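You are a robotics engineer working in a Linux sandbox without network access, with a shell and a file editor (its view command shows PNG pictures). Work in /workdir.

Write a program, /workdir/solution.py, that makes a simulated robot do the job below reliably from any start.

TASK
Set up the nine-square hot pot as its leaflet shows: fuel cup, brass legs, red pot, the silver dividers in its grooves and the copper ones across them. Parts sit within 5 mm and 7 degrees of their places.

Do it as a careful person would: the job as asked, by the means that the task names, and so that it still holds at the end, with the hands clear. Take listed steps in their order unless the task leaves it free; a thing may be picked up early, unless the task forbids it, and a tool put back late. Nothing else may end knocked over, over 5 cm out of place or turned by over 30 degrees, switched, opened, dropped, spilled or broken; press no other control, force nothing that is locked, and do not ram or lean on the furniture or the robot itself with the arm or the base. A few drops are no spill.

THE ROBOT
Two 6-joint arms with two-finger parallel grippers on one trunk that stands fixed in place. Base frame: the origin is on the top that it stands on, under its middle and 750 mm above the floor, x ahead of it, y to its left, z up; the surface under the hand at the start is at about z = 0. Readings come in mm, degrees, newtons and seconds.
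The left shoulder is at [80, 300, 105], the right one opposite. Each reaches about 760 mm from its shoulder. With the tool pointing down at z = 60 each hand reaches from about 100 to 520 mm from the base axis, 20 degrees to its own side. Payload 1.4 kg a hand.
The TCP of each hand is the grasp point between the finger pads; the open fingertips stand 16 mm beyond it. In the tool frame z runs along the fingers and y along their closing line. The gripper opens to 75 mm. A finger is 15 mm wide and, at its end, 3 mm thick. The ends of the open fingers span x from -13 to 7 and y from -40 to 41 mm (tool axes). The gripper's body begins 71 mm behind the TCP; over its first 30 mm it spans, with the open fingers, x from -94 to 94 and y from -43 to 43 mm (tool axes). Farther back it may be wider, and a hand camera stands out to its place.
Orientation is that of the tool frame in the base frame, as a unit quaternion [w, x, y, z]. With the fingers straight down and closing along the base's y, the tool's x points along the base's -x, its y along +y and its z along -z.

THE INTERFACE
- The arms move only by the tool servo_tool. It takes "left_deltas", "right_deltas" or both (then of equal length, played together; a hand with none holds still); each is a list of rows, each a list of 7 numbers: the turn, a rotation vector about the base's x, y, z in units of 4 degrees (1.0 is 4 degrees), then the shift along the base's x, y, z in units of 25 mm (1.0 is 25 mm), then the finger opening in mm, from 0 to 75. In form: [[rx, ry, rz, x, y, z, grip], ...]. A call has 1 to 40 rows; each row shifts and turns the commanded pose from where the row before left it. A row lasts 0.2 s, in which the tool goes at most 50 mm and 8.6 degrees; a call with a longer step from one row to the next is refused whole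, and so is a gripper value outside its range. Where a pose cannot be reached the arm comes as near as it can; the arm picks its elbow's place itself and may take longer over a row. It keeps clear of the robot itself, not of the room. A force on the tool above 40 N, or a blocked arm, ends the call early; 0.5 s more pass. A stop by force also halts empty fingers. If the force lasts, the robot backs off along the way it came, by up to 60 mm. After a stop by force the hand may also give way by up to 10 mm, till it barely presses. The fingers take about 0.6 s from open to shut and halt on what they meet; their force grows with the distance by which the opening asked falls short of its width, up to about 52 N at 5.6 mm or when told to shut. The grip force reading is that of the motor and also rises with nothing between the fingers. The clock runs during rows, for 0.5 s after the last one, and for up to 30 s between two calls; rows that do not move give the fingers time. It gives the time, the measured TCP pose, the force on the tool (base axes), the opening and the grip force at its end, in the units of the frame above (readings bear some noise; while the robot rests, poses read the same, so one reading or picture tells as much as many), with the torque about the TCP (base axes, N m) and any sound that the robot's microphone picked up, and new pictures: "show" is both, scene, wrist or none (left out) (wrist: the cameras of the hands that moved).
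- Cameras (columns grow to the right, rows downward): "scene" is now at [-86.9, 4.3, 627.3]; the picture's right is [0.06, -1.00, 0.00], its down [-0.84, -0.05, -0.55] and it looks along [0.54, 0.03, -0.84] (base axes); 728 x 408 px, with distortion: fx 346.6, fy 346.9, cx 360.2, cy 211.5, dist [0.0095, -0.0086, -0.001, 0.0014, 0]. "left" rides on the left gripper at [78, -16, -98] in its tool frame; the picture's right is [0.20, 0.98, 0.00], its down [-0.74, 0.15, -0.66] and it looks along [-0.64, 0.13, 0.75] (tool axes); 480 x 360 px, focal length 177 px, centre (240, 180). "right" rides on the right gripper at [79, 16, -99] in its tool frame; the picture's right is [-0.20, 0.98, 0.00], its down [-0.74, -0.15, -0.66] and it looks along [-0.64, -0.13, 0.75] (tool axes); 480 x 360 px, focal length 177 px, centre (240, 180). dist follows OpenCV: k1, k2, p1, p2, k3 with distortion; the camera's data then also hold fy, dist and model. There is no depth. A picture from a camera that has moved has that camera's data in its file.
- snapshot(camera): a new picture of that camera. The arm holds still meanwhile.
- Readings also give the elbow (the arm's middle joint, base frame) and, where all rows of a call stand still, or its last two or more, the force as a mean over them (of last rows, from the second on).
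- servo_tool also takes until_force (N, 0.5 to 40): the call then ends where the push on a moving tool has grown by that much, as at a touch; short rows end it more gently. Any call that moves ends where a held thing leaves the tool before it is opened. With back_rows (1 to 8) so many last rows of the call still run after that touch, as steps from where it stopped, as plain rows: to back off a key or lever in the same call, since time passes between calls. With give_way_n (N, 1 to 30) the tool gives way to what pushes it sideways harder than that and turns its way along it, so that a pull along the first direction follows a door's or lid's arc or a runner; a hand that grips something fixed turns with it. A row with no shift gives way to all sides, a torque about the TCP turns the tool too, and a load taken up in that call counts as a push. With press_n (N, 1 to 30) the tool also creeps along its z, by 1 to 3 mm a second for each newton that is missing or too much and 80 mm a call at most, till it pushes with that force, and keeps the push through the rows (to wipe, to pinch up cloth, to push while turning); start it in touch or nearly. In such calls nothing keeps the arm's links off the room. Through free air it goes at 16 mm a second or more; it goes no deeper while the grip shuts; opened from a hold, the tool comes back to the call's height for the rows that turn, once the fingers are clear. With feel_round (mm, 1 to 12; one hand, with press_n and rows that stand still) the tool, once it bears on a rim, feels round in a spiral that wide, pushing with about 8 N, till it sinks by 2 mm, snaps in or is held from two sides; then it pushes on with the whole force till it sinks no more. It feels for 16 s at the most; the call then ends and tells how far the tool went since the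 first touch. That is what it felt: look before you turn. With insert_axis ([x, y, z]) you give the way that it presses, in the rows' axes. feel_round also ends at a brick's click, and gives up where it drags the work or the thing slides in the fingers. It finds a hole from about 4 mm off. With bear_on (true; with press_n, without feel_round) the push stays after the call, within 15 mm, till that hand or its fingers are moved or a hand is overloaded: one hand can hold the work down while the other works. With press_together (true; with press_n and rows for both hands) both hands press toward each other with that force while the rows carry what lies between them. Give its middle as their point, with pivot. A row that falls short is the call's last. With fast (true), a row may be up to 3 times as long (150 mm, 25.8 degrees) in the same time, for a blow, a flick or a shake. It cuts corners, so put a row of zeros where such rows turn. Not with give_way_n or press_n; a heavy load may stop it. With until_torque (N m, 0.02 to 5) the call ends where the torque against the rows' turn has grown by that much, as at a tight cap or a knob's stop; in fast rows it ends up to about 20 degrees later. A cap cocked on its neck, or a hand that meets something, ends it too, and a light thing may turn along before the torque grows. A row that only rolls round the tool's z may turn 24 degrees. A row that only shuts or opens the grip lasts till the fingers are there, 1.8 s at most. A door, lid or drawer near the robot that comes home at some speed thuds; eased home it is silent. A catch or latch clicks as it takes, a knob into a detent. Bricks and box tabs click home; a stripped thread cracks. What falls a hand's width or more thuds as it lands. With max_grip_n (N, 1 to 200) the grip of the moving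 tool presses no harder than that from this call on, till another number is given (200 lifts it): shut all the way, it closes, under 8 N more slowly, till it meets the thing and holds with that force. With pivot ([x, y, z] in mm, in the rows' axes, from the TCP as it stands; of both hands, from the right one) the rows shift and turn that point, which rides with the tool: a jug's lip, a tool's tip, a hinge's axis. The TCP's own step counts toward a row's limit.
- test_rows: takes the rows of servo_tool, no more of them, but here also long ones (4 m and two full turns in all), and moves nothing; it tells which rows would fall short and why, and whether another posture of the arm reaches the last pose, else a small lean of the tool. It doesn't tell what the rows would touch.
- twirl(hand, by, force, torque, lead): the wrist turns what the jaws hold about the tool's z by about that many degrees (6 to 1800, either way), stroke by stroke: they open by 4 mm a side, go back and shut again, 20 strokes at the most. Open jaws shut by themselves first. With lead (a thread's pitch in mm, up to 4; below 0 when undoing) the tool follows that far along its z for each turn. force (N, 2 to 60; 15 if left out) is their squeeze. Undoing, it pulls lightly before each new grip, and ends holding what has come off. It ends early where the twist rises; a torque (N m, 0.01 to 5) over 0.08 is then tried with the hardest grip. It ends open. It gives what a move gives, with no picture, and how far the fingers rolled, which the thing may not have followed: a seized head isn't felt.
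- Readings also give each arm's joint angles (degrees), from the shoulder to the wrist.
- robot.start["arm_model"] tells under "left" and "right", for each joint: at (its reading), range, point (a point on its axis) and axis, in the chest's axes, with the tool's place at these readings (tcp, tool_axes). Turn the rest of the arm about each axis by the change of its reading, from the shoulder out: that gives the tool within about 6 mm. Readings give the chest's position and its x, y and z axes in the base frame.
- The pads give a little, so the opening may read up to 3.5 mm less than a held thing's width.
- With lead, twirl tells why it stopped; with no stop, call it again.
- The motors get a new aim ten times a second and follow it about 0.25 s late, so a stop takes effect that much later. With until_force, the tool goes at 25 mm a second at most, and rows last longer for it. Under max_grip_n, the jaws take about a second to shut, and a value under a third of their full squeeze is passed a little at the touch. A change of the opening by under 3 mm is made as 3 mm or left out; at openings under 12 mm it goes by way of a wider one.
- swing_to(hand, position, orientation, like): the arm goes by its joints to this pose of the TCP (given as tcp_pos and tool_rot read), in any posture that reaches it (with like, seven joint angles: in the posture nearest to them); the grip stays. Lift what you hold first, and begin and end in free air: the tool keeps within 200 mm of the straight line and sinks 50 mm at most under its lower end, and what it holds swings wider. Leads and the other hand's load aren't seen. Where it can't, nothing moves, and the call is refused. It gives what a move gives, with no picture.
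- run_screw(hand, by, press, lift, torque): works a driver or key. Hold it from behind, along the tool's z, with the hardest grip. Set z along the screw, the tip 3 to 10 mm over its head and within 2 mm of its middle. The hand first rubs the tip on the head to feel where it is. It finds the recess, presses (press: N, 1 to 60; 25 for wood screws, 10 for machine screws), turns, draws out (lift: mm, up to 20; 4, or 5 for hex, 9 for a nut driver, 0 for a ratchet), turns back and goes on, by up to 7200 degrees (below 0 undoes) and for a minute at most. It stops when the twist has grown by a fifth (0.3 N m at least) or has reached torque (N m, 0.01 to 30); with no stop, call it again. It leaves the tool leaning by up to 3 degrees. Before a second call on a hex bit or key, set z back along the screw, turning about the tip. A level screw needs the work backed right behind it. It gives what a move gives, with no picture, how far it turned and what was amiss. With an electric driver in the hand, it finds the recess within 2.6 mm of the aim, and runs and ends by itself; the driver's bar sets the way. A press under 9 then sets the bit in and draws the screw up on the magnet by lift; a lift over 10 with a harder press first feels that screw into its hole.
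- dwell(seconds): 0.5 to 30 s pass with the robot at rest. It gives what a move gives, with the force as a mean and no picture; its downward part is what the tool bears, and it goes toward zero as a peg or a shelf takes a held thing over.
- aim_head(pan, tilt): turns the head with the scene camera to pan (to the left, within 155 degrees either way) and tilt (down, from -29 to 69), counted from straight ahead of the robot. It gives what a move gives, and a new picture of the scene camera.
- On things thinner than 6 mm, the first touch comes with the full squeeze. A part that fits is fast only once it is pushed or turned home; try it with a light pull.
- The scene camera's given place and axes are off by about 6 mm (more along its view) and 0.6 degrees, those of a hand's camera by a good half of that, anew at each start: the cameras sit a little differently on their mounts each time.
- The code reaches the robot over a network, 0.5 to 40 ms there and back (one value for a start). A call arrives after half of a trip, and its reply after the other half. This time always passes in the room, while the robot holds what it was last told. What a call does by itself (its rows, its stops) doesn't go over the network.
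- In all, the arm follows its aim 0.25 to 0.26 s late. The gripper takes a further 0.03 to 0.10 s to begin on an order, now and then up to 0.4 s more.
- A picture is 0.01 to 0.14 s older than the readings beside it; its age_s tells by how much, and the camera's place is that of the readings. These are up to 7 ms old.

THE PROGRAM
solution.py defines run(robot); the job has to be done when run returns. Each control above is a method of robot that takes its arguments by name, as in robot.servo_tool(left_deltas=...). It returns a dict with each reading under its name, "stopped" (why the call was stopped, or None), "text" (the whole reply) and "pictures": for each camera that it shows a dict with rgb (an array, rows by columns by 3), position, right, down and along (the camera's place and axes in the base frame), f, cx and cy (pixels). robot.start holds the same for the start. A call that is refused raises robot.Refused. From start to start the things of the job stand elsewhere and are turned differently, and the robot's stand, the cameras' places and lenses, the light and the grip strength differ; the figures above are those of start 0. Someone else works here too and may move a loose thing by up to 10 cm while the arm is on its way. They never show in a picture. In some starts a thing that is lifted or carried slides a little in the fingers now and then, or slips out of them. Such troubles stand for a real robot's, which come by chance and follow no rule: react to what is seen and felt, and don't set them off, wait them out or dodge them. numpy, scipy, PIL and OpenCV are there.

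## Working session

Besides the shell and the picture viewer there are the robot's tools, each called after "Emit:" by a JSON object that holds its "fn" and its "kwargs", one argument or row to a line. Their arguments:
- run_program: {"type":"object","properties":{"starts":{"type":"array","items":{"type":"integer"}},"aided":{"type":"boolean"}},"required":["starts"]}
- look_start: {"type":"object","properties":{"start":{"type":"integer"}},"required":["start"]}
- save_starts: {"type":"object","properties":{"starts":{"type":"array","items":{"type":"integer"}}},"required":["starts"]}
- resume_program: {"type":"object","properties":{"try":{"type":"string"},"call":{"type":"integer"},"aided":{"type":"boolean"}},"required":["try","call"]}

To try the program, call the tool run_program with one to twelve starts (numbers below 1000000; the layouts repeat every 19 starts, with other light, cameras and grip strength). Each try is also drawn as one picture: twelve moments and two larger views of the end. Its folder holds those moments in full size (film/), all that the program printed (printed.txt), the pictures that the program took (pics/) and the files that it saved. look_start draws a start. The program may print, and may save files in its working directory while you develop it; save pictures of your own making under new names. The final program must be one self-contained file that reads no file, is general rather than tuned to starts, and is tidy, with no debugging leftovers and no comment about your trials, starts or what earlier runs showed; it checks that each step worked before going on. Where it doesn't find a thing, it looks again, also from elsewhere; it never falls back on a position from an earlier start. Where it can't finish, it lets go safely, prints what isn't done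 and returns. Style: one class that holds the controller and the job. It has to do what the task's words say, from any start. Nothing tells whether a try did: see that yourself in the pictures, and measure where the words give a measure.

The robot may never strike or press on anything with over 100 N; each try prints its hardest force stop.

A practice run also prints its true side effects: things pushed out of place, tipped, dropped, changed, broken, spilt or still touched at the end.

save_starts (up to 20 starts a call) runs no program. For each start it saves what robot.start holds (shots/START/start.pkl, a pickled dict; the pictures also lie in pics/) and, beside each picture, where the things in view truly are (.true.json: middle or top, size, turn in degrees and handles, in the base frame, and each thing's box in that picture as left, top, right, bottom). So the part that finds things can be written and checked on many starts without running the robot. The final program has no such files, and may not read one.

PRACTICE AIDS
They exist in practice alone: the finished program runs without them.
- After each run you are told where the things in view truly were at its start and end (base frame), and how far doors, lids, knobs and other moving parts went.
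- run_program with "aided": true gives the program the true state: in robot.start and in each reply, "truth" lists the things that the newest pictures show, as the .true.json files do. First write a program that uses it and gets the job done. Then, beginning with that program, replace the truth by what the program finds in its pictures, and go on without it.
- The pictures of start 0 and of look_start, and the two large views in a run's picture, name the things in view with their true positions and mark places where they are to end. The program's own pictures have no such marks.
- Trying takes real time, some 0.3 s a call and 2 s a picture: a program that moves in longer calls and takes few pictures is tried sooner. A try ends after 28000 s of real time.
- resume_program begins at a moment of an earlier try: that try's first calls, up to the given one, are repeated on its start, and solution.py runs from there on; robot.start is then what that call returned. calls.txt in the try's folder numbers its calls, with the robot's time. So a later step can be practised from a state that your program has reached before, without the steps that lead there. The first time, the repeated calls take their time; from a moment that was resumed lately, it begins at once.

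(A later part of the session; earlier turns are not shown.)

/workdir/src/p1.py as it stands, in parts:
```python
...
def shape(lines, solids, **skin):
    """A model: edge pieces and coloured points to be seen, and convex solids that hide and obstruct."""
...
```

Emit:
{"fn": "run_program", "kwargs": {
  "starts": [99,100,101,102,103,104,105,106,107,108,109,110]
}}

```text
start 99: the program ran to its end; ended at 772 s after 412 calls; force stops 0; side effects: none; picture: runs/030_start99/film.png
truly, at the start (base frame, mm): cast iron stove plate middle [261.0, 30.0, 14.0], turned 173.0 degrees; fuel cup middle [448.0, 83.0, 19.0], turned 91.0 degrees; brass stove leg middle [395.0, -257.0, 54.0], turned -93.0 degrees; brass stove leg middle [400.0, -165.0, 54.0], turned -93.0 degrees; brass stove leg middle [438.0, -259.0, 54.0], turned -93.0 degrees; brass stove leg middle [443.0, -167.0, 54.0], turned -93.0 degrees; red hot pot middle [258.0, 268.0, 32.0], turned -180.0 degrees; silver divider middle [252.0, -203.0, 34.0], turned -93.0 degrees; silver divider middle [287.0, -205.0, 34.0], turned -93.0 degrees; copper divider middle [322.0, -207.0, 34.0], turned -93.0 degrees; copper divider middle [357.0, -209.0, 34.0], turned -93.0 degrees; blue drying rack middle [346.0, -208.0, 11.0], turned -93.0 degrees; end board middle [294.0, -445.0, 24.0], turned -90.0 degrees; square dish middle [387.0, 478.0, 14.0], turned -84.0 degrees; grooved side board middle [390.0, -495.0, 29.0], turned -90.0 degrees; grooved side board middle [342.0, -495.0, 29.0], turned -90.0 degrees
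truly, at the end (base frame, mm): cast iron stove plate middle [261.0, 30.0, 14.0], turned 173.0 degrees; brass stove leg middle [200.0, -18.0, 58.0], turned -142.0 degrees; brass stove leg middle [213.0, 91.0, 58.0], turned 128.0 degrees; red hot pot middle [260.0, 31.0, 120.0], turned 172.0 degrees; silver divider middle [264.0, 63.0, 118.0], turned -8.0 degrees; silver divider middle [255.0, -2.0, 118.0], turned -8.0 degrees; copper divider middle [292.0, 27.0, 118.0], turned -98.0 degrees; copper divider middle [227.0, 35.0, 118.0], turned -98.0 degrees; end board middle [294.0, -445.0, 24.0], turned -90.0 degrees; small triangular dish middle [257.0, 492.0, 14.0], turned -170.0 degrees; grooved side board middle [342.0, -495.0, 29.0], turned -90.0 degrees; end board middle [294.0, -545.0, 24.0], turned -90.0 degrees; green drying rack middle [342.0, -495.0, 1.0], turned -90.0 degrees; grooved side board middle [390.0, -495.0, 29.0], turned -90.0 degrees; ribbed drain board middle [177.0, -500.0, -1.0], turned -86.0 degrees; square dish middle [387.0, 478.0, 14.0], turned -84.0 degrees
The hot pot is set up.

start 100: the program ran to its end; ended at 691 s after 368 calls; force stops 0; side effects: none; picture: runs/030_start100/film.png
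truly, at the start (base frame, mm): cast iron stove plate middle [329.0, 70.0, 14.0], turned -88.0 degrees; fuel cup middle [484.0, 108.0, 19.0], turned 103.0 degrees; brass stove leg middle [407.0, -214.0, 54.0], turned -74.0 degrees; brass stove leg middle [382.0, -126.0, 54.0], turned -74.0 degrees; brass stove leg middle [448.0, -202.0, 54.0], turned -74.0 degrees; brass stove leg middle [423.0, -114.0, 54.0], turned -74.0 degrees; red hot pot middle [323.0, 310.0, 32.0], turned 5.0 degrees; silver divider middle [255.0, -210.0, 34.0], turned -74.0 degrees; silver divider middle [289.0, -200.0, 34.0], turned -74.0 degrees; copper divider middle [322.0, -190.0, 34.0], turned -74.0 degrees; copper divider middle [356.0, -181.0, 34.0], turned -74.0 degrees; blue drying rack middle [345.0, -184.0, 11.0], turned -74.0 degrees; end board middle [294.0, -445.0, 24.0], turned -90.0 degrees; square dish middle [387.0, 478.0, 14.0], turned -84.0 degrees; grooved side board middle [390.0, -495.0, 29.0], turned -90.0 degrees; grooved side board middle [342.0, -495.0, 29.0], turned -90.0 degrees
truly, at the end (base frame, mm): cast iron stove plate middle [329.0, 70.0, 14.0], turned -88.0 degrees; brass stove leg middle [273.0, 123.0, 58.0], turned 137.0 degrees; brass stove leg middle [275.0, 14.0, 58.0], turned -134.0 degrees; red hot pot middle [328.0, 71.0, 120.0], turned 2.0 degrees; silver divider middle [329.0, 38.0, 118.0], turned 2.0 degrees; silver divider middle [327.0, 104.0, 118.0], turned 2.0 degrees; copper divider middle [295.0, 70.0, 118.0], turned -88.0 degrees; copper divider middle [360.0, 71.0, 118.0], turned -88.0 degrees; end board middle [294.0, -445.0, 24.0], turned -90.0 degrees; small triangular dish middle [257.0, 492.0, 14.0], turned -170.0 degrees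; grooved side board middle [342.0, -495.0, 29.0], turned -90.0 degrees; end board middle [294.0, -545.0, 24.0], turned -90.0 degrees; green drying rack middle [342.0, -495.0, 1.0], turned -90.0 degrees; grooved side board middle [390.0, -495.0, 29.0], turned -90.0 degrees; ribbed drain board middle [177.0, -500.0, -1.0], turned -86.0 degrees; square dish middle [387.0, 478.0, 14.0], turned -84.0 degrees
The hot pot is set up.

start 101: the program ran to its end; ended at 697 s after 372 calls; force stops 0; side effects: none; picture: runs/030_start101/film.png
truly, at the start (base frame, mm): cast iron stove plate middle [326.0, 56.0, 14.0], turned 8.0 degrees; fuel cup middle [489.0, 152.0, 19.0], turned 88.0 degrees; brass stove leg middle [325.0, -233.0, 54.0], turned -74.0 degrees; brass stove leg middle [299.0, -145.0, 54.0], turned -74.0 degrees; brass stove leg middle [366.0, -221.0, 54.0], turned -74.0 degrees; brass stove leg middle [341.0, -133.0, 54.0], turned -74.0 degrees; red hot pot middle [383.0, 303.0, 32.0], turned 0.0 degrees; silver divider middle [172.0, -228.0, 34.0], turned -74.0 degrees; silver divider middle [206.0, -219.0, 34.0], turned -74.0 degrees; copper divider middle [240.0, -209.0, 34.0], turned -74.0 degrees; copper divider middle [273.0, -199.0, 34.0], turned -74.0 degrees; blue drying rack middle [263.0, -203.0, 11.0], turned -74.0 degrees; end board middle [294.0, -445.0, 24.0], turned -90.0 degrees; square dish middle [387.0, 478.0, 14.0], turned -84.0 degrees; grooved side board middle [390.0, -495.0, 29.0], turned -90.0 degrees; grooved side board middle [342.0, -495.0, 29.0], turned -90.0 degrees
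truly, at the end (base frame, mm): cast iron stove plate middle [326.0, 56.0, 14.0], turned 8.0 degrees; brass stove leg middle [280.0, -6.0, 58.0], turned -127.0 degrees; brass stove leg middle [264.0, 102.0, 58.0], turned 143.0 degrees; red hot pot middle [328.0, 57.0, 120.0], turned -82.0 degrees; silver divider middle [296.0, 51.0, 118.0], turned -82.0 degrees; silver divider middle [361.0, 61.0, 118.0], turned -82.0 degrees; copper divider middle [323.0, 89.0, 118.0], turned 8.0 degrees; copper divider middle [332.0, 24.0, 118.0], turned -172.0 degrees; end board middle [294.0, -445.0, 24.0], turned -90.0 degrees; small triangular dish middle [257.0, 492.0, 14.0], turned -170.0 degrees; grooved side board middle [342.0, -495.0, 29.0], turned -90.0 degrees; end board middle [294.0, -545.0, 24.0], turned -90.0 degrees; green drying rack middle [342.0, -495.0, 1.0], turned -90.0 degrees; grooved side board middle [390.0, -495.0, 29.0], turned -90.0 degrees; ribbed drain board middle [177.0, -500.0, -1.0], turned -86.0 degrees; square dish middle [387.0, 478.0, 14.0], turned -84.0 degrees
The hot pot is set up.

start 102: the program ran to its end; ended at 640 s after 335 calls; force stops 0; side effects: none; picture: runs/030_start102/film.png
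truly, at the start (base frame, mm): cast iron stove plate middle [298.0, -123.0, 14.0], turned -98.0 degrees; fuel cup middle [483.0, -97.0, 19.0], turned 77.0 degrees; brass stove leg middle [335.0, -420.0, 54.0], turned -86.0 degrees; brass stove leg middle [329.0, -328.0, 54.0], turned -86.0 degrees; brass stove leg middle [378.0, -417.0, 54.0], turned -86.0 degrees; brass stove leg middle [372.0, -325.0, 54.0], turned -86.0 degrees; red hot pot middle [302.0, 127.0, 32.0], turned 6.0 degrees; silver divider middle [187.0, -383.0, 34.0], turned -86.0 degrees; silver divider middle [222.0, -380.0, 34.0], turned -86.0 degrees; copper divider middle [257.0, -378.0, 34.0], turned -86.0 degrees; copper divider middle [292.0, -376.0, 34.0], turned -86.0 degrees; square dish middle [387.0, 328.0, 14.0], turned -84.0 degrees; small triangular dish middle [497.0, 380.0, 14.0], turned -82.0 degrees; ribbed drain board middle [177.0, -650.0, -1.0], turned -86.0 degrees; end board middle [294.0, -595.0, 24.0], turned -90.0 degrees; small triangular dish middle [257.0, 342.0, 14.0], turned -170.0 degrees
truly, at the end (base frame, mm): cast iron stove plate middle [298.0, -123.0, 14.0], turned -98.0 degrees; fuel cup middle [299.0, -123.0, 31.0], turned -160.0 degrees; brass stove leg middle [345.0, -184.0, 58.0], turned -53.0 degrees; brass stove leg middle [360.0, -76.0, 58.0], turned 37.0 degrees; brass stove leg middle [236.0, -169.0, 58.0], turned -143.0 degrees; brass stove leg middle [252.0, -61.0, 58.0], turned 127.0 degrees; red hot pot middle [296.0, -123.0, 120.0], turned -7.0 degrees; silver divider middle [299.0, -90.0, 118.0], turned -7.0 degrees; silver divider middle [292.0, -155.0, 118.0], turned -7.0 degrees; copper divider middle [329.0, -126.0, 118.0], turned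 83.0 degrees; copper divider middle [262.0, -118.0, 118.0], turned 83.0 degrees; lacquer tray middle [317.0, 515.0, 9.0], turned -90.0 degrees; blue drying rack middle [281.0, -377.0, 11.0], turned -86.0 degrees; small triangular dish middle [257.0, 342.0, 14.0], turned -170.0 degrees; end board middle [294.0, -595.0, 24.0], turned -90.0 degrees; square dish middle [387.0, 328.0, 14.0], turned -84.0 degrees
The hot pot is set up.

start 103: the program ran to its end; ended at 712 s after 371 calls; force stops 0; side effects: none; picture: runs/030_start103/film.png
truly, at the start (base frame, mm): cast iron stove plate middle [249.0, 38.0, 14.0], turned 173.0 degrees; fuel cup middle [444.0, 32.0, 19.0], turned -14.0 degrees; brass stove leg middle [351.0, -250.0, 54.0], turned -79.0 degrees; brass stove leg middle [334.0, -160.0, 54.0], turned -79.0 degrees; brass stove leg middle [393.0, -242.0, 54.0], turned -79.0 degrees; brass stove leg middle [376.0, -152.0, 54.0], turned -79.0 degrees; red hot pot middle [386.0, 284.0, 32.0], turned -2.0 degrees; silver divider middle [200.0, -232.0, 34.0], turned -79.0 degrees; silver divider middle [235.0, -226.0, 34.0], turned -79.0 degrees; copper divider middle [269.0, -219.0, 34.0], turned -79.0 degrees; copper divider middle [303.0, -213.0, 34.0], turned -79.0 degrees; blue drying rack middle [292.0, -215.0, 11.0], turned -79.0 degrees; square dish middle [387.0, 478.0, 14.0], turned -84.0 degrees; end board middle [294.0, -445.0, 24.0], turned -90.0 degrees; grooved side board middle [390.0, -495.0, 29.0], turned -90.0 degrees; grooved side board middle [342.0, -495.0, 29.0], turned -90.0 degrees
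truly, at the end (base frame, mm): cast iron stove plate middle [249.0, 38.0, 14.0], turned 173.0 degrees; brass stove leg middle [188.0, -9.0, 58.0], turned -142.0 degrees; brass stove leg middle [201.0, 99.0, 58.0], turned 128.0 degrees; red hot pot middle [249.0, 38.0, 120.0], turned -7.0 degrees; silver divider middle [246.0, 5.0, 118.0], turned -7.0 degrees; silver divider middle [254.0, 71.0, 118.0], turned -7.0 degrees; copper divider middle [283.0, 34.0, 118.0], turned -97.0 degrees; copper divider middle [217.0, 42.0, 118.0], turned -97.0 degrees; end board middle [294.0, -445.0, 24.0], turned -90.0 degrees; small triangular dish middle [257.0, 492.0, 14.0], turned -170.0 degrees; grooved side board middle [342.0, -495.0, 29.0], turned -90.0 degrees; end board middle [294.0, -545.0, 24.0], turned -90.0 degrees; green drying rack middle [342.0, -495.0, 1.0], turned -90.0 degrees; grooved side board middle [390.0, -495.0, 29.0], turned -90.0 degrees; ribbed drain board middle [177.0, -500.0, -1.0], turned -86.0 degrees; square dish middle [387.0, 478.0, 14.0], turned -84.0 degrees
The hot pot is set up.

start 104: the program ran to its end; ended at 678 s after 347 calls; force stops 0; side effects: none; picture: runs/030_start104/film.png
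truly, at the start (base frame, mm): cast iron stove plate middle [237.0, -61.0, 14.0], turned -107.0 degrees; fuel cup middle [432.0, 5.0, 19.0], turned 3.0 degrees; brass stove leg middle [417.0, -359.0, 54.0], turned -84.0 degrees; brass stove leg middle [408.0, -268.0, 54.0], turned -84.0 degrees; brass stove leg middle [460.0, -355.0, 54.0], turned -84.0 degrees; brass stove leg middle [451.0, -264.0, 54.0], turned -84.0 degrees; red hot pot middle [346.0, 195.0, 32.0], turned -1.0 degrees; silver divider middle [268.0, -328.0, 34.0], turned -84.0 degrees; silver divider middle [303.0, -324.0, 34.0], turned -84.0 degrees; copper divider middle [338.0, -321.0, 34.0], turned -84.0 degrees; copper divider middle [373.0, -317.0, 34.0], turned -84.0 degrees; blue drying rack middle [362.0, -318.0, 11.0], turned -84.0 degrees; square dish middle [387.0, 378.0, 14.0], turned -84.0 degrees; small triangular dish middle [497.0, 430.0, 14.0], turned -82.0 degrees; small triangular dish middle [257.0, 392.0, 14.0], turned -170.0 degrees; end board middle [294.0, -545.0, 24.0], turned -90.0 degrees
truly, at the end (base frame, mm): cast iron stove plate middle [237.0, -61.0, 14.0], turned -107.0 degrees; brass stove leg middle [169.0, -98.0, 58.0], turned -152.0 degrees; brass stove leg middle [201.0, 6.0, 58.0], turned 118.0 degrees; red hot pot middle [238.0, -62.0, 120.0], turned -16.0 degrees; silver divider middle [228.0, -94.0, 118.0], turned 164.0 degrees; silver divider middle [247.0, -30.0, 118.0], turned 164.0 degrees; copper divider middle [270.0, -71.0, 118.0], turned 74.0 degrees; copper divider middle [207.0, -53.0, 118.0], turned -107.0 degrees; end board middle [294.0, -545.0, 24.0], turned -90.0 degrees; small triangular dish middle [257.0, 392.0, 14.0], turned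 -170.0 degrees; lacquer tray middle [317.0, 565.0, 9.0], turned -90.0 degrees; grooved side board middle [342.0, -595.0, 29.0], turned -90.0 degrees; square dish middle [387.0, 378.0, 14.0], turned -84.0 degrees; green drying rack middle [342.0, -595.0, 1.0], turned -90.0 degrees; grooved side board middle [390.0, -595.0, 29.0], turned -90.0 degrees; end board middle [294.0, -645.0, 24.0], turned -90.0 degrees
The hot pot is set up.

start 105: the program ran to its end; ended at 703 s after 365 calls; force stops 0; side effects: none; picture: runs/030_start105/film.png
truly, at the start (base frame, mm): cast iron stove plate middle [268.0, 62.0, 14.0], turned -88.0 degrees; fuel cup middle [427.0, 123.0, 19.0], turned -75.0 degrees; brass stove leg middle [337.0, -225.0, 54.0], turned -98.0 degrees; brass stove leg middle [349.0, -134.0, 54.0], turned -98.0 degrees; brass stove leg middle [380.0, -231.0, 54.0], turned -98.0 degrees; brass stove leg middle [392.0, -140.0, 54.0], turned -98.0 degrees; red hot pot middle [276.0, 317.0, 32.0], turned -1.0 degrees; silver divider middle [199.0, -160.0, 34.0], turned -98.0 degrees; silver divider middle [234.0, -165.0, 34.0], turned -98.0 degrees; copper divider middle [269.0, -170.0, 34.0], turned -98.0 degrees; copper divider middle [303.0, -174.0, 34.0], turned -98.0 degrees; blue drying rack middle [293.0, -173.0, 11.0], turned -98.0 degrees; square dish middle [337.0, 478.0, 14.0], turned -84.0 degrees; grooved side board middle [340.0, -495.0, 29.0], turned -90.0 degrees; grooved side board middle [292.0, -495.0, 29.0], turned -90.0 degrees; green drying rack middle [292.0, -495.0, 1.0], turned -90.0 degrees
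truly, at the end (base frame, mm): cast iron stove plate middle [268.0, 62.0, 14.0], turned -88.0 degrees; brass stove leg middle [215.0, 5.0, 58.0], turned -133.0 degrees; brass stove leg middle [212.0, 115.0, 58.0], turned 137.0 degrees; red hot pot middle [267.0, 63.0, 120.0], turned 1.0 degrees; silver divider middle [268.0, 30.0, 118.0], turned -179.0 degrees; silver divider middle [266.0, 96.0, 118.0], turned 1.0 degrees; copper divider middle [300.0, 63.0, 118.0], turned -89.0 degrees; copper divider middle [234.0, 63.0, 118.0], turned -89.0 degrees; grooved side board middle [292.0, -495.0, 29.0], turned -90.0 degrees; end board middle [244.0, -445.0, 24.0], turned -90.0 degrees; grooved side board middle [340.0, -495.0, 29.0], turned -90.0 degrees; end board middle [244.0, -545.0, 24.0], turned -90.0 degrees; small triangular dish middle [207.0, 492.0, 14.0], turned -170.0 degrees; green drying rack middle [292.0, -495.0, 1.0], turned -90.0 degrees; square dish middle [337.0, 478.0, 14.0], turned -84.0 degrees; ribbed drain board middle [127.0, -500.0, -1.0], turned -86.0 degrees
The hot pot is set up.

start 106: the program ran to its end; ended at 734 s after 385 calls; force stops 0; side effects: none; picture: runs/030_start106/film.png
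truly, at the start (base frame, mm): cast iron stove plate middle [262.0, 53.0, 14.0], turned 167.0 degrees; fuel cup middle [449.0, 152.0, 19.0], turned -104.0 degrees; brass stove leg middle [433.0, -260.0, 54.0], turned -93.0 degrees; brass stove leg middle [437.0, -169.0, 54.0], turned -93.0 degrees; brass stove leg middle [476.0, -263.0, 54.0], turned -93.0 degrees; brass stove leg middle [480.0, -171.0, 54.0], turned -93.0 degrees; red hot pot middle [327.0, 309.0, 32.0], turned -3.0 degrees; silver divider middle [290.0, -207.0, 34.0], turned -93.0 degrees; silver divider middle [325.0, -209.0, 34.0], turned -93.0 degrees; copper divider middle [360.0, -210.0, 34.0], turned -93.0 degrees; copper divider middle [395.0, -212.0, 34.0], turned -93.0 degrees; blue drying rack middle [384.0, -212.0, 11.0], turned -93.0 degrees; end board middle [294.0, -445.0, 24.0], turned -90.0 degrees; square dish middle [387.0, 478.0, 14.0], turned -84.0 degrees; grooved side board middle [390.0, -495.0, 29.0], turned -90.0 degrees; grooved side board middle [342.0, -495.0, 29.0], turned -90.0 degrees
truly, at the end (base frame, mm): cast iron stove plate middle [262.0, 53.0, 14.0], turned 167.0 degrees; brass stove leg middle [196.0, 12.0, 58.0], turned -148.0 degrees; brass stove leg middle [221.0, 118.0, 58.0], turned 122.0 degrees; red hot pot middle [261.0, 52.0, 120.0], turned -13.0 degrees; silver divider middle [268.0, 84.0, 118.0], turned -13.0 degrees; silver divider middle [254.0, 20.0, 118.0], turned -13.0 degrees; copper divider middle [229.0, 60.0, 118.0], turned -103.0 degrees; copper divider middle [293.0, 44.0, 118.0], turned -103.0 degrees; end board middle [294.0, -445.0, 24.0], turned -90.0 degrees; small triangular dish middle [257.0, 492.0, 14.0], turned -170.0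 degrees; grooved side board middle [342.0, -495.0, 29.0], turned -90.0 degrees; end board middle [294.0, -545.0, 24.0], turned -90.0 degrees; green drying rack middle [342.0, -495.0, 1.0], turned -90.0 degrees; grooved side board middle [390.0, -495.0, 29.0], turned -90.0 degrees; ribbed drain board middle [177.0, -500.0, -1.0], turned -86.0 degrees; square dish middle [387.0, 478.0, 14.0], turned -84.0 degrees
The hot pot is set up.

start 107: the program ran to its end; ended at 803 s after 402 calls; force stops 0; side effects: none; picture: runs/030_start107/film.png
truly, at the start (base frame, mm): cast iron stove plate middle [316.0, 29.0, 14.0], turned -107.0 degrees; fuel cup middle [492.0, 123.0, 19.0], turned 88.0 degrees; brass stove leg middle [405.0, -268.0, 54.0], turned -82.0 degrees; brass stove leg middle [392.0, -177.0, 54.0], turned -82.0 degrees; brass stove leg middle [447.0, -262.0, 54.0], turned -82.0 degrees; brass stove leg middle [435.0, -171.0, 54.0], turned -82.0 degrees; red hot pot middle [271.0, 300.0, 32.0], turned -5.0 degrees; silver divider middle [255.0, -242.0, 34.0], turned -82.0 degrees; silver divider middle [290.0, -238.0, 34.0], turned -82.0 degrees; copper divider middle [324.0, -233.0, 34.0], turned -82.0 degrees; copper divider middle [359.0, -228.0, 34.0], turned -82.0 degrees; blue drying rack middle [348.0, -229.0, 11.0], turned -82.0 degrees; end board middle [294.0, -445.0, 24.0], turned -90.0 degrees; square dish middle [387.0, 478.0, 14.0], turned -84.0 degrees; grooved side board middle [390.0, -495.0, 29.0], turned -90.0 degrees; grooved side board middle [342.0, -495.0, 29.0], turned -90.0 degrees
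truly, at the end (base frame, mm): cast iron stove plate middle [316.0, 29.0, 14.0], turned -107.0 degrees; brass stove leg middle [279.0, 97.0, 58.0], turned 118.0 degrees; brass stove leg middle [247.0, -8.0, 58.0], turned -152.0 degrees; red hot pot middle [314.0, 30.0, 120.0], turned -18.0 degrees; silver divider middle [304.0, -1.0, 118.0], turned -18.0 degrees; silver divider middle [324.0, 62.0, 118.0], turned -18.0 degrees; copper divider middle [345.0, 20.0, 118.0], turned -108.0 degrees; copper divider middle [283.0, 40.0, 118.0], turned -108.0 degrees; end board middle [294.0, -445.0, 24.0], turned -90.0 degrees; grooved side board middle [342.0, -495.0, 29.0], turned -90.0 degrees; small triangular dish middle [257.0, 492.0, 14.0], turned -170.0 degrees; end board middle [294.0, -545.0, 24.0], turned -90.0 degrees; green drying rack middle [342.0, -495.0, 1.0], turned -90.0 degrees; grooved side board middle [390.0, -495.0, 29.0], turned -90.0 degrees; ribbed drain board middle [177.0, -500.0, -1.0], turned -86.0 degrees; square dish middle [387.0, 478.0, 14.0], turned -84.0 degrees
The hot pot is set up.

start 108: the program ran to its end; ended at 668 s after 358 calls; force stops 0; side effects: none; picture: runs/030_start108/film.png
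truly, at the start (base frame, mm): cast iron stove plate middle [339.0, -68.0, 14.0], turned -89.0 degrees; fuel cup middle [497.0, 65.0, 19.0], turned 90.0 degrees; brass stove leg middle [366.0, -367.0, 54.0], turned -99.0 degrees; brass stove leg middle [381.0, -276.0, 54.0], turned -99.0 degrees; brass stove leg middle [408.0, -374.0, 54.0], turned -99.0 degrees; brass stove leg middle [423.0, -283.0, 54.0], turned -99.0 degrees; red hot pot middle [373.0, 208.0, 32.0], turned -5.0 degrees; silver divider middle [230.0, -297.0, 34.0], turned -99.0 degrees; silver divider middle [265.0, -303.0, 34.0], turned -99.0 degrees; copper divider middle [299.0, -309.0, 34.0], turned -99.0 degrees; copper divider middle [334.0, -315.0, 34.0], turned -99.0 degrees; square dish middle [387.0, 378.0, 14.0], turned -84.0 degrees; blue drying rack middle [323.0, -313.0, 11.0], turned -99.0 degrees; small triangular dish middle [497.0, 430.0, 14.0], turned -82.0 degrees; small triangular dish middle [257.0, 392.0, 14.0], turned -170.0 degrees; end board middle [294.0, -545.0, 24.0], turned -90.0 degrees
truly, at the end (base frame, mm): cast iron stove plate middle [339.0, -68.0, 14.0], turned -89.0 degrees; brass stove leg middle [283.0, -14.0, 58.0], turned 136.0 degrees; brass stove leg middle [285.0, -124.0, 58.0], turned -134.0 degrees; red hot pot middle [340.0, -68.0, 120.0], turned -88.0 degrees; silver divider middle [306.0, -68.0, 118.0], turned -88.0 degrees; silver divider middle [372.0, -67.0, 118.0], turned -88.0 degrees; copper divider middle [338.0, -34.0, 118.0], turned -179.0 degrees; copper divider middle [340.0, -101.0, 118.0], turned -178.0 degrees; end board middle [294.0, -545.0, 24.0], turned -90.0 degrees; small triangular dish middle [257.0, 392.0, 14.0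], turned -170.0 degrees; lacquer tray middle [317.0, 565.0, 9.0], turned -90.0 degrees; grooved side board middle [342.0, -595.0, 29.0], turned -90.0 degrees; square dish middle [387.0, 378.0, 14.0], turned -84.0 degrees; green drying rack middle [342.0, -595.0, 1.0], turned -90.0 degrees; end board middle [294.0, -645.0, 24.0], turned -90.0 degrees; grooved side board middle [390.0, -595.0, 29.0], turned -90.0 degrees
The hot pot is set up.

start 109: the program ran to its end; ended at 709 s after 374 calls; force stops 0; side effects: none; picture: runs/030_start109/film.png
truly, at the start (base frame, mm): cast iron stove plate middle [226.0, 35.0, 14.0], turned -160.0 degrees; fuel cup middle [472.0, 119.0, 19.0], turned 60.0 degrees; brass stove leg middle [348.0, -284.0, 54.0], turned -99.0 degrees; brass stove leg middle [362.0, -193.0, 54.0], turned -99.0 degrees; brass stove leg middle [390.0, -290.0, 54.0], turned -99.0 degrees; brass stove leg middle [405.0, -200.0, 54.0], turned -99.0 degrees; red hot pot middle [344.0, 296.0, 32.0], turned 1.0 degrees; silver divider middle [212.0, -215.0, 34.0], turned -99.0 degrees; silver divider middle [246.0, -221.0, 34.0], turned -99.0 degrees; copper divider middle [281.0, -226.0, 34.0], turned -99.0 degrees; copper divider middle [316.0, -232.0, 34.0], turned -99.0 degrees; blue drying rack middle [305.0, -230.0, 11.0], turned -99.0 degrees; end board middle [294.0, -445.0, 24.0], turned -90.0 degrees; square dish middle [387.0, 478.0, 14.0], turned -84.0 degrees; grooved side board middle [390.0, -495.0, 29.0], turned -90.0 degrees; grooved side board middle [342.0, -495.0, 29.0], turned -90.0 degrees
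truly, at the end (base frame, mm): cast iron stove plate middle [226.0, 35.0, 14.0], turned -160.0 degrees; brass stove leg middle [259.0, 105.0, 58.0], turned 64.0 degrees; brass stove leg middle [192.0, -35.0, 58.0], turned -116.0 degrees; brass stove leg middle [156.0, 68.0, 58.0], turned 154.0 degrees; red hot pot middle [226.0, 35.0, 120.0], turned -70.0 degrees; silver divider middle [196.0, 24.0, 118.0], turned -70.0 degrees; silver divider middle [258.0, 46.0, 118.0], turned -70.0 degrees; copper divider middle [216.0, 67.0, 118.0], turned -161.0 degrees; copper divider middle [238.0, 4.0, 118.0], turned -161.0 degrees; end board middle [294.0, -445.0, 24.0], turned -90.0 degrees; small triangular dish middle [257.0, 492.0, 14.0], turned -170.0 degrees; grooved side board middle [342.0, -495.0, 29.0], turned -90.0 degrees; end board middle [294.0, -545.0, 24.0], turned -90.0 degrees; green drying rack middle [342.0, -495.0, 1.0], turned -90.0 degrees; grooved side board middle [390.0, -495.0, 29.0], turned -90.0 degrees; ribbed drain board middle [177.0, -500.0, -1.0], turned -86.0 degrees
The hot pot is set up.

start 110: the program ran to its end; ended at 720 s after 382 calls; force stops 0; side effects: none; picture: runs/030_start110/film.png
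truly, at the start (base frame, mm): cast iron stove plate middle [298.0, -29.0, 14.0], turned -103.0 degrees; fuel cup middle [483.0, 30.0, 19.0], turned 163.0 degrees; brass stove leg middle [426.0, -341.0, 54.0], turned -90.0 degrees; brass stove leg middle [426.0, -249.0, 54.0], turned -90.0 degrees; brass stove leg middle [469.0, -341.0, 54.0], turned -90.0 degrees; brass stove leg middle [469.0, -249.0, 54.0], turned -90.0 degrees; red hot pot middle [330.0, 259.0, 32.0], turned -5.0 degrees; silver divider middle [281.0, -295.0, 34.0], turned -90.0 degrees; silver divider middle [316.0, -295.0, 34.0], turned -90.0 degrees; copper divider middle [351.0, -295.0, 34.0], turned -90.0 degrees; copper divider middle [386.0, -295.0, 34.0], turned -90.0 degrees; blue drying rack middle [375.0, -295.0, 11.0], turned -90.0 degrees; square dish middle [387.0, 428.0, 14.0], turned -84.0 degrees; small triangular dish middle [497.0, 480.0, 14.0], turned -82.0 degrees; small triangular dish middle [257.0, 442.0, 14.0], turned -170.0 degrees; end board middle [294.0, -495.0, 24.0], turned -90.0 degrees
truly, at the end (base frame, mm): cast iron stove plate middle [298.0, -29.0, 14.0], turned -103.0 degrees; brass stove leg middle [257.0, 37.0, 58.0], turned 122.0 degrees; brass stove leg middle [232.0, -70.0, 58.0], turned -148.0 degrees; red hot pot middle [298.0, -29.0, 120.0], turned -13.0 degrees; silver divider middle [304.0, 3.0, 118.0], turned -13.0 degrees; silver divider middle [290.0, -61.0, 118.0], turned 167.0 degrees; copper divider middle [330.0, -36.0, 118.0], turned 77.0 degrees; copper divider middle [265.0, -21.0, 118.0], turned 77.0 degrees; end board middle [294.0, -495.0, 24.0], turned -90.0 degrees; small triangular dish middle [257.0, 442.0, 14.0], turned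 -170.0 degrees; grooved side board middle [342.0, -545.0, 29.0], turned -90.0 degrees; end board middle [294.0, -595.0, 24.0], turned -90.0 degrees; green drying rack middle [342.0, -545.0, 1.0], turned -90.0 degrees; grooved side board middle [390.0, -545.0, 29.0], turned -90.0 degrees; ribbed drain board middle [177.0, -550.0, -1.0], turned -86.0 degrees; square dish middle [387.0, 428.0, 14.0], turned -84.0 degrees
The hot pot is set up.
```

View /workdir/runs/030_start107/film.png

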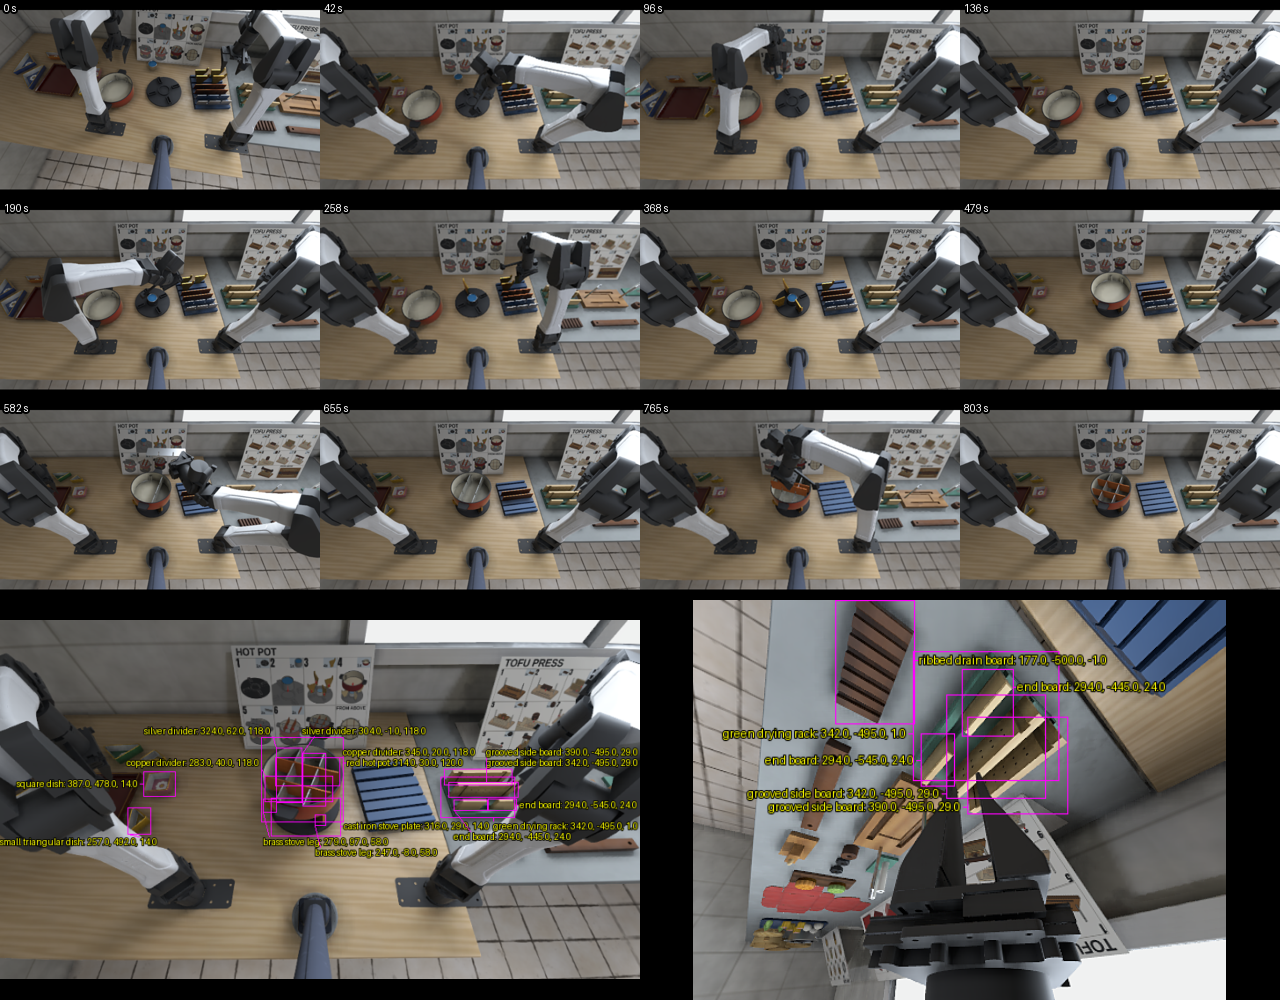

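```bash
cd /workdir; ls runs/030_start107 runs/030_start107/film; ls runs/030_start107/pics | tail -5; for d in runs/030_*; do echo $d $(cat $d/printed.txt | tr '\n' '|'); done; ls runs/030_start107/pics | grep -c true
```

```text
runs/030_start107:
calls.txt
film
film.png
pics
printed.txt
solution.py

runs/030_start107/film:
00_0s.png
01_42s.png
02_96s.png
03_136s.png
04_190s.png
05_258s.png
06_368s.png
07_479s.png
08_582s.png
09_655s.png
10_765s.png
11_803s.png
439_scene.png
441_left.json
441_left.png
443_scene.json
443_scene.png
runs/030_start100 The hot pot is set up.|
runs/030_start101 The hot pot is set up.|
runs/030_start102 The hot pot is set up.|
runs/030_start103 The hot pot is set up.|
runs/030_start104 The hot pot is set up.|
runs/030_start105 The hot pot is set up.|
runs/030_start106 The hot pot is set up.|
runs/030_start107 The hot pot is set up.|
runs/030_start108 The hot pot is set up.|
runs/030_start109 The hot pot is set up.|
runs/030_start110 The hot pot is set up.|
runs/030_start99 The hot pot is set up.|
0
```

```bash
cd /workdir; cat > dev/t70.py <<'E'
import numpy as np, math
D={
99:((261,30,173),[(200,-18,-142),(213,91,128)],(260,31,172),[(264,63,-8),(255,-2,-8)],[(292,27,-98),(227,35,-98)]),
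100:((329,70,-88),[(273,123,137),(275,14,-134)],(328,71,2),[(329,38,2),(327,104,2)],[(295,70,-88),(360,71,-88)]),
101:((326,56,8),[(280,-6,-127),(264,102,143)],(328,57,-82),[(296,51,-82),(361,61,-82)],[(323,89,8),(332,24,-172)]),
102:((298,-123,-98),[(345,-184,-53),(360,-76,37),(236,-169,-143),(252,-61,127)],(296,-123,-7),[(299,-90,-7),(292,-155,-7)],[(329,-126,83),(262,-118,83)]),
103:((249,38,173),[(188,-9,-142),(201,99,128)],(249,38,-7),[(246,5,-7),(254,71,-7)],[(283,34,-97),(217,42,-97)]),
104:((237,-61,-107),[(169,-98,-152),(201,6,118)],(238,-62,-16),[(228,-94,164),(247,-30,164)],[(270,-71,74),(207,-53,-107)]),
105:((268,62,-88),[(215,5,-133),(212,115,137)],(267,63,1),[(268,30,-179),(266,96,1)],[(300,63,-89),(234,63,-89)]),
106:((262,53,167),[(196,12,-148),(221,118,122)],(261,52,-13),[(268,84,-13),(254,20,-13)],[(229,60,-103),(293,44,-103)]),
107:((316,29,-107),[(279,97,118),(247,-8,-152)],(314,30,-18),[(304,-1,-18),(324,62,-18)],[(345,20,-108),(283,40,-108)]),
108:((339,-68,-89),[(283,-14,136),(285,-124,-134)],(340,-68,-88),[(306,-68,-88),(372,-67,-88)],[(338,-34,-179),(340,-101,-178)]),
109:((226,35,-160),[(259,105,64),(192,-35,-116),(156,68,154)],(226,35,-70),[(196,24,-70),(258,46,-70)],[(216,67,-161),(238,4,-161)]),
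110:((298,-29,-103),[(257,37,122),(232,-70,-148)],(298,-29,-13),[(304,3,-13),(290,-61,167)],[(330,-36,77),(265,-21,77)]),
}
def u(a): return np.array([math.cos(math.radians(a)),math.sin(math.radians(a))])
def w(a,p): return abs((a+p/2)%p-p/2)
for s,(pl,legs,pot,si,co) in D.items():
    e=[]
    for l in legs: e.append(min((np.linalg.norm(pl[:2]+77.3*u(pl[2]+a)-l[:2]),w(l[2]-pl[2]-a,360)) for a in (45,135,225,315)))
    p=(np.linalg.norm(np.subtract(pot[:2],pl[:2])),w(pot[2]-pl[2],90))
    d=[]
    for L,o in ((si,0),(co,90)):
        for x in L: d.append(min((np.linalg.norm(pot[:2]+32.9*u(pot[2]+o+a)-x[:2]),w(x[2]-pot[2]-o,180)) for a in (90,-90)))
    print(s,'legs',np.max(e,0).round(1),'pot',np.round(p,1),'dividers',np.max(d,0).round(1))
E
python dev/t70.py
python - <<'E'
import glob,json,cv2,numpy as np,re
P={99:(261,30),100:(329,70),101:(326,56),102:(298,-123),103:(249,38),104:(237,-61),105:(268,62),106:(262,53),107:(316,29),108:(339,-68),109:(226,35),110:(298,-29)}
tiles=[]
for s,(x,y) in P.items():
    fs=sorted(glob.glob(f'/workdir/runs/030_start{s}/pics/*_scene.png'))
    j=json.load(open(fs[-1][:-4]+'.json'))
    def crop(f):
        im=cv2.imread(f); d=np.array([x,y,60])-j['position']
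        z=d@j['along']; u=int(j['cx']+j['f']*(d@j['right'])/z); v=int(j['cy']+j['f']*(d@j['down'])/z)
        return im[v-75:v+70,u-75:u+75]
    cs=[crop(f) for f in fs]
    # last picture in which the blue fuel is visible
    def blue(c):
        c=c[45:110,50:100].astype(int); return ((c[...,0]-c[...,2])>45).sum()
    k=max(i for i,c in enumerate(cs) if blue(c)>40)
    t=np.hstack([cs[k],cs[-1]]); t=cv2.resize(t,None,fx=1.6,fy=1.6,interpolation=cv2.INTER_CUBIC)
    cv2.putText(t,str(s),(4,18),0,0.6,(0,255,255),2); tiles.append(t)
cv2.imwrite('/workdir/dev/a.png',np.vstack([np.hstack(tiles[i:i+3]) for i in range(0,12,3)]))
E
```

```text
99 legs [0.4 0. ] pot [1.4 1. ] dividers [0.8 0. ]
100 legs [1.4 1. ] pot [1.4 0. ] dividers [1.4 0. ]
101 legs [0.6 0. ] pot [2.2 0. ] dividers [1.5 0. ]
102 legs [0.9 0. ] pot [2. 1.] dividers [1.7 0. ]
103 legs [0.6 0. ] pot [0. 0.] dividers [1.3 0. ]
104 legs [1.3 0. ] pot [1.4 1. ] dividers [1. 1.]
105 legs [0.6 0. ] pot [1.4 1. ] dividers [0.6 0. ]
106 legs [0.6 0. ] pot [1.4 0. ] dividers [0.6 0. ]
107 legs [1. 0.] pot [2.2 1. ] dividers [0.7 0. ]
108 legs [0.5 0. ] pot [1. 1.] dividers [1.6 1. ]
109 legs [1.3 1. ] pot [0. 0.] dividers [1.7 1. ]
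110 legs [0.4 0. ] pot [0. 0.] dividers [1.4 0. ]
```

View /workdir/dev/a.png

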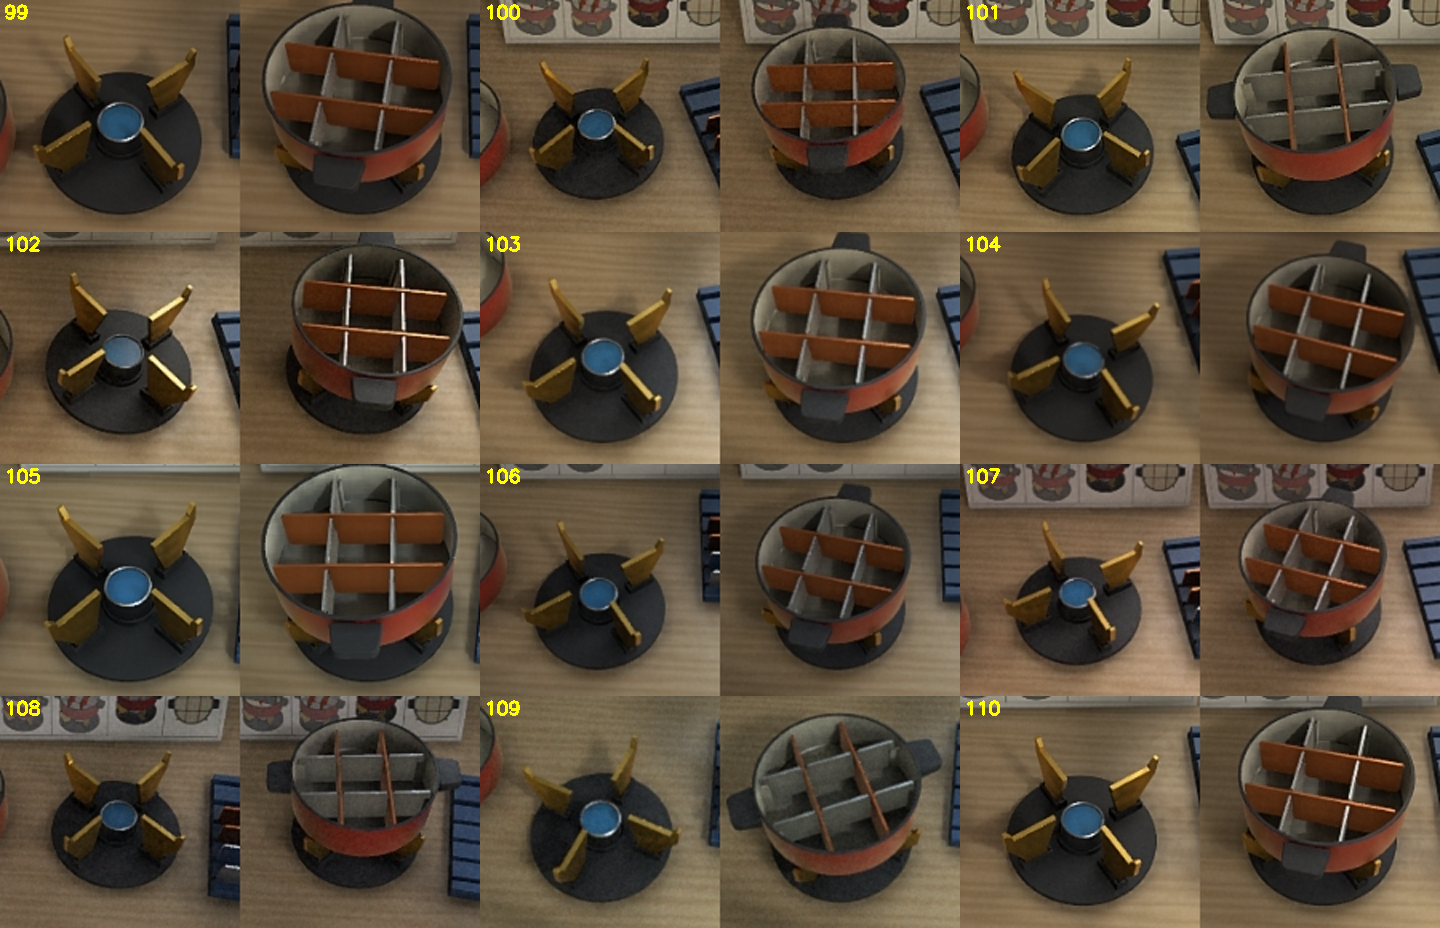

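```bash
cd /workdir; python - <<'E'
import glob,json,cv2,numpy as np
# rectify the leaflet from several head pictures (upsampled)
tiles=[]
for s in (99,103,105,110):
    f=sorted(glob.glob(f'/workdir/runs/030_start{s}/pics/*_scene.png'))[3]
    im=cv2.imread(f); h,w=im.shape[:2]
    t=im[0:150,w//2-140:w//2+140]
    tiles.append(cv2.resize(t,None,fx=2.8,fy=2.8,interpolation=cv2.INTER_CUBIC))
cv2.imwrite('/workdir/dev/a.png',np.vstack([np.hstack(tiles[:2]),np.hstack(tiles[2:])]))
E
ls dev | head -100; ls *.png *.md 2>/dev/null
```

```text
a.png
b.png
base.py
bias.py
cal17.py
col.pkl
d1.py
d2.py
d3.py
d4.py
devlog.py
e2.py
e3.py
e_10.py
e_11.py
e_12.py
e_13.py
e_14.py
e_3.py
e_4.py
e_5.py
e_6.py
e_7.py
e_8.py
e_9.py
e_hunt.py
e_hunt2.py
e_v10.py
e_v8.py
e_v8b.py
e_v8c.py
e_v9.py
e_v9b.py
e_v9c.py
ed.py
fake.py
findcases.pkl
findev.py
h1.txt
h2.txt
hcase.py
heldhyp.py
heldrep.py
hev.py
hyp1.pkl
hyp2.pkl
hypmetric.py
hypshow.py
hypstat.py
kin0.py
lay.py
lowers.py
mk.py
mkres.py
models.py
mont.py
o1.txt
o2.txt
odd.py
plateposes.pkl
q.py
rackfit.pkl
rep.py
s1.py
s1.txt
s2.py
s2.txt
show.py
sim.py
sim2.py
simall.sh
slides.py
slides2.py
slips.py
stuck.pkl
t1.py
t10.py
t11.py
t12.py
t13.py
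t2.py
t20.py
t21.py
t22.py
t23.py
t24.py
t25.py
t26.py
t27.py
t28.py
t29.py
t3.py
t30.py
t31.py
t32.py
t33.py
t34.py
t35.py
t36.py
t37.py
```

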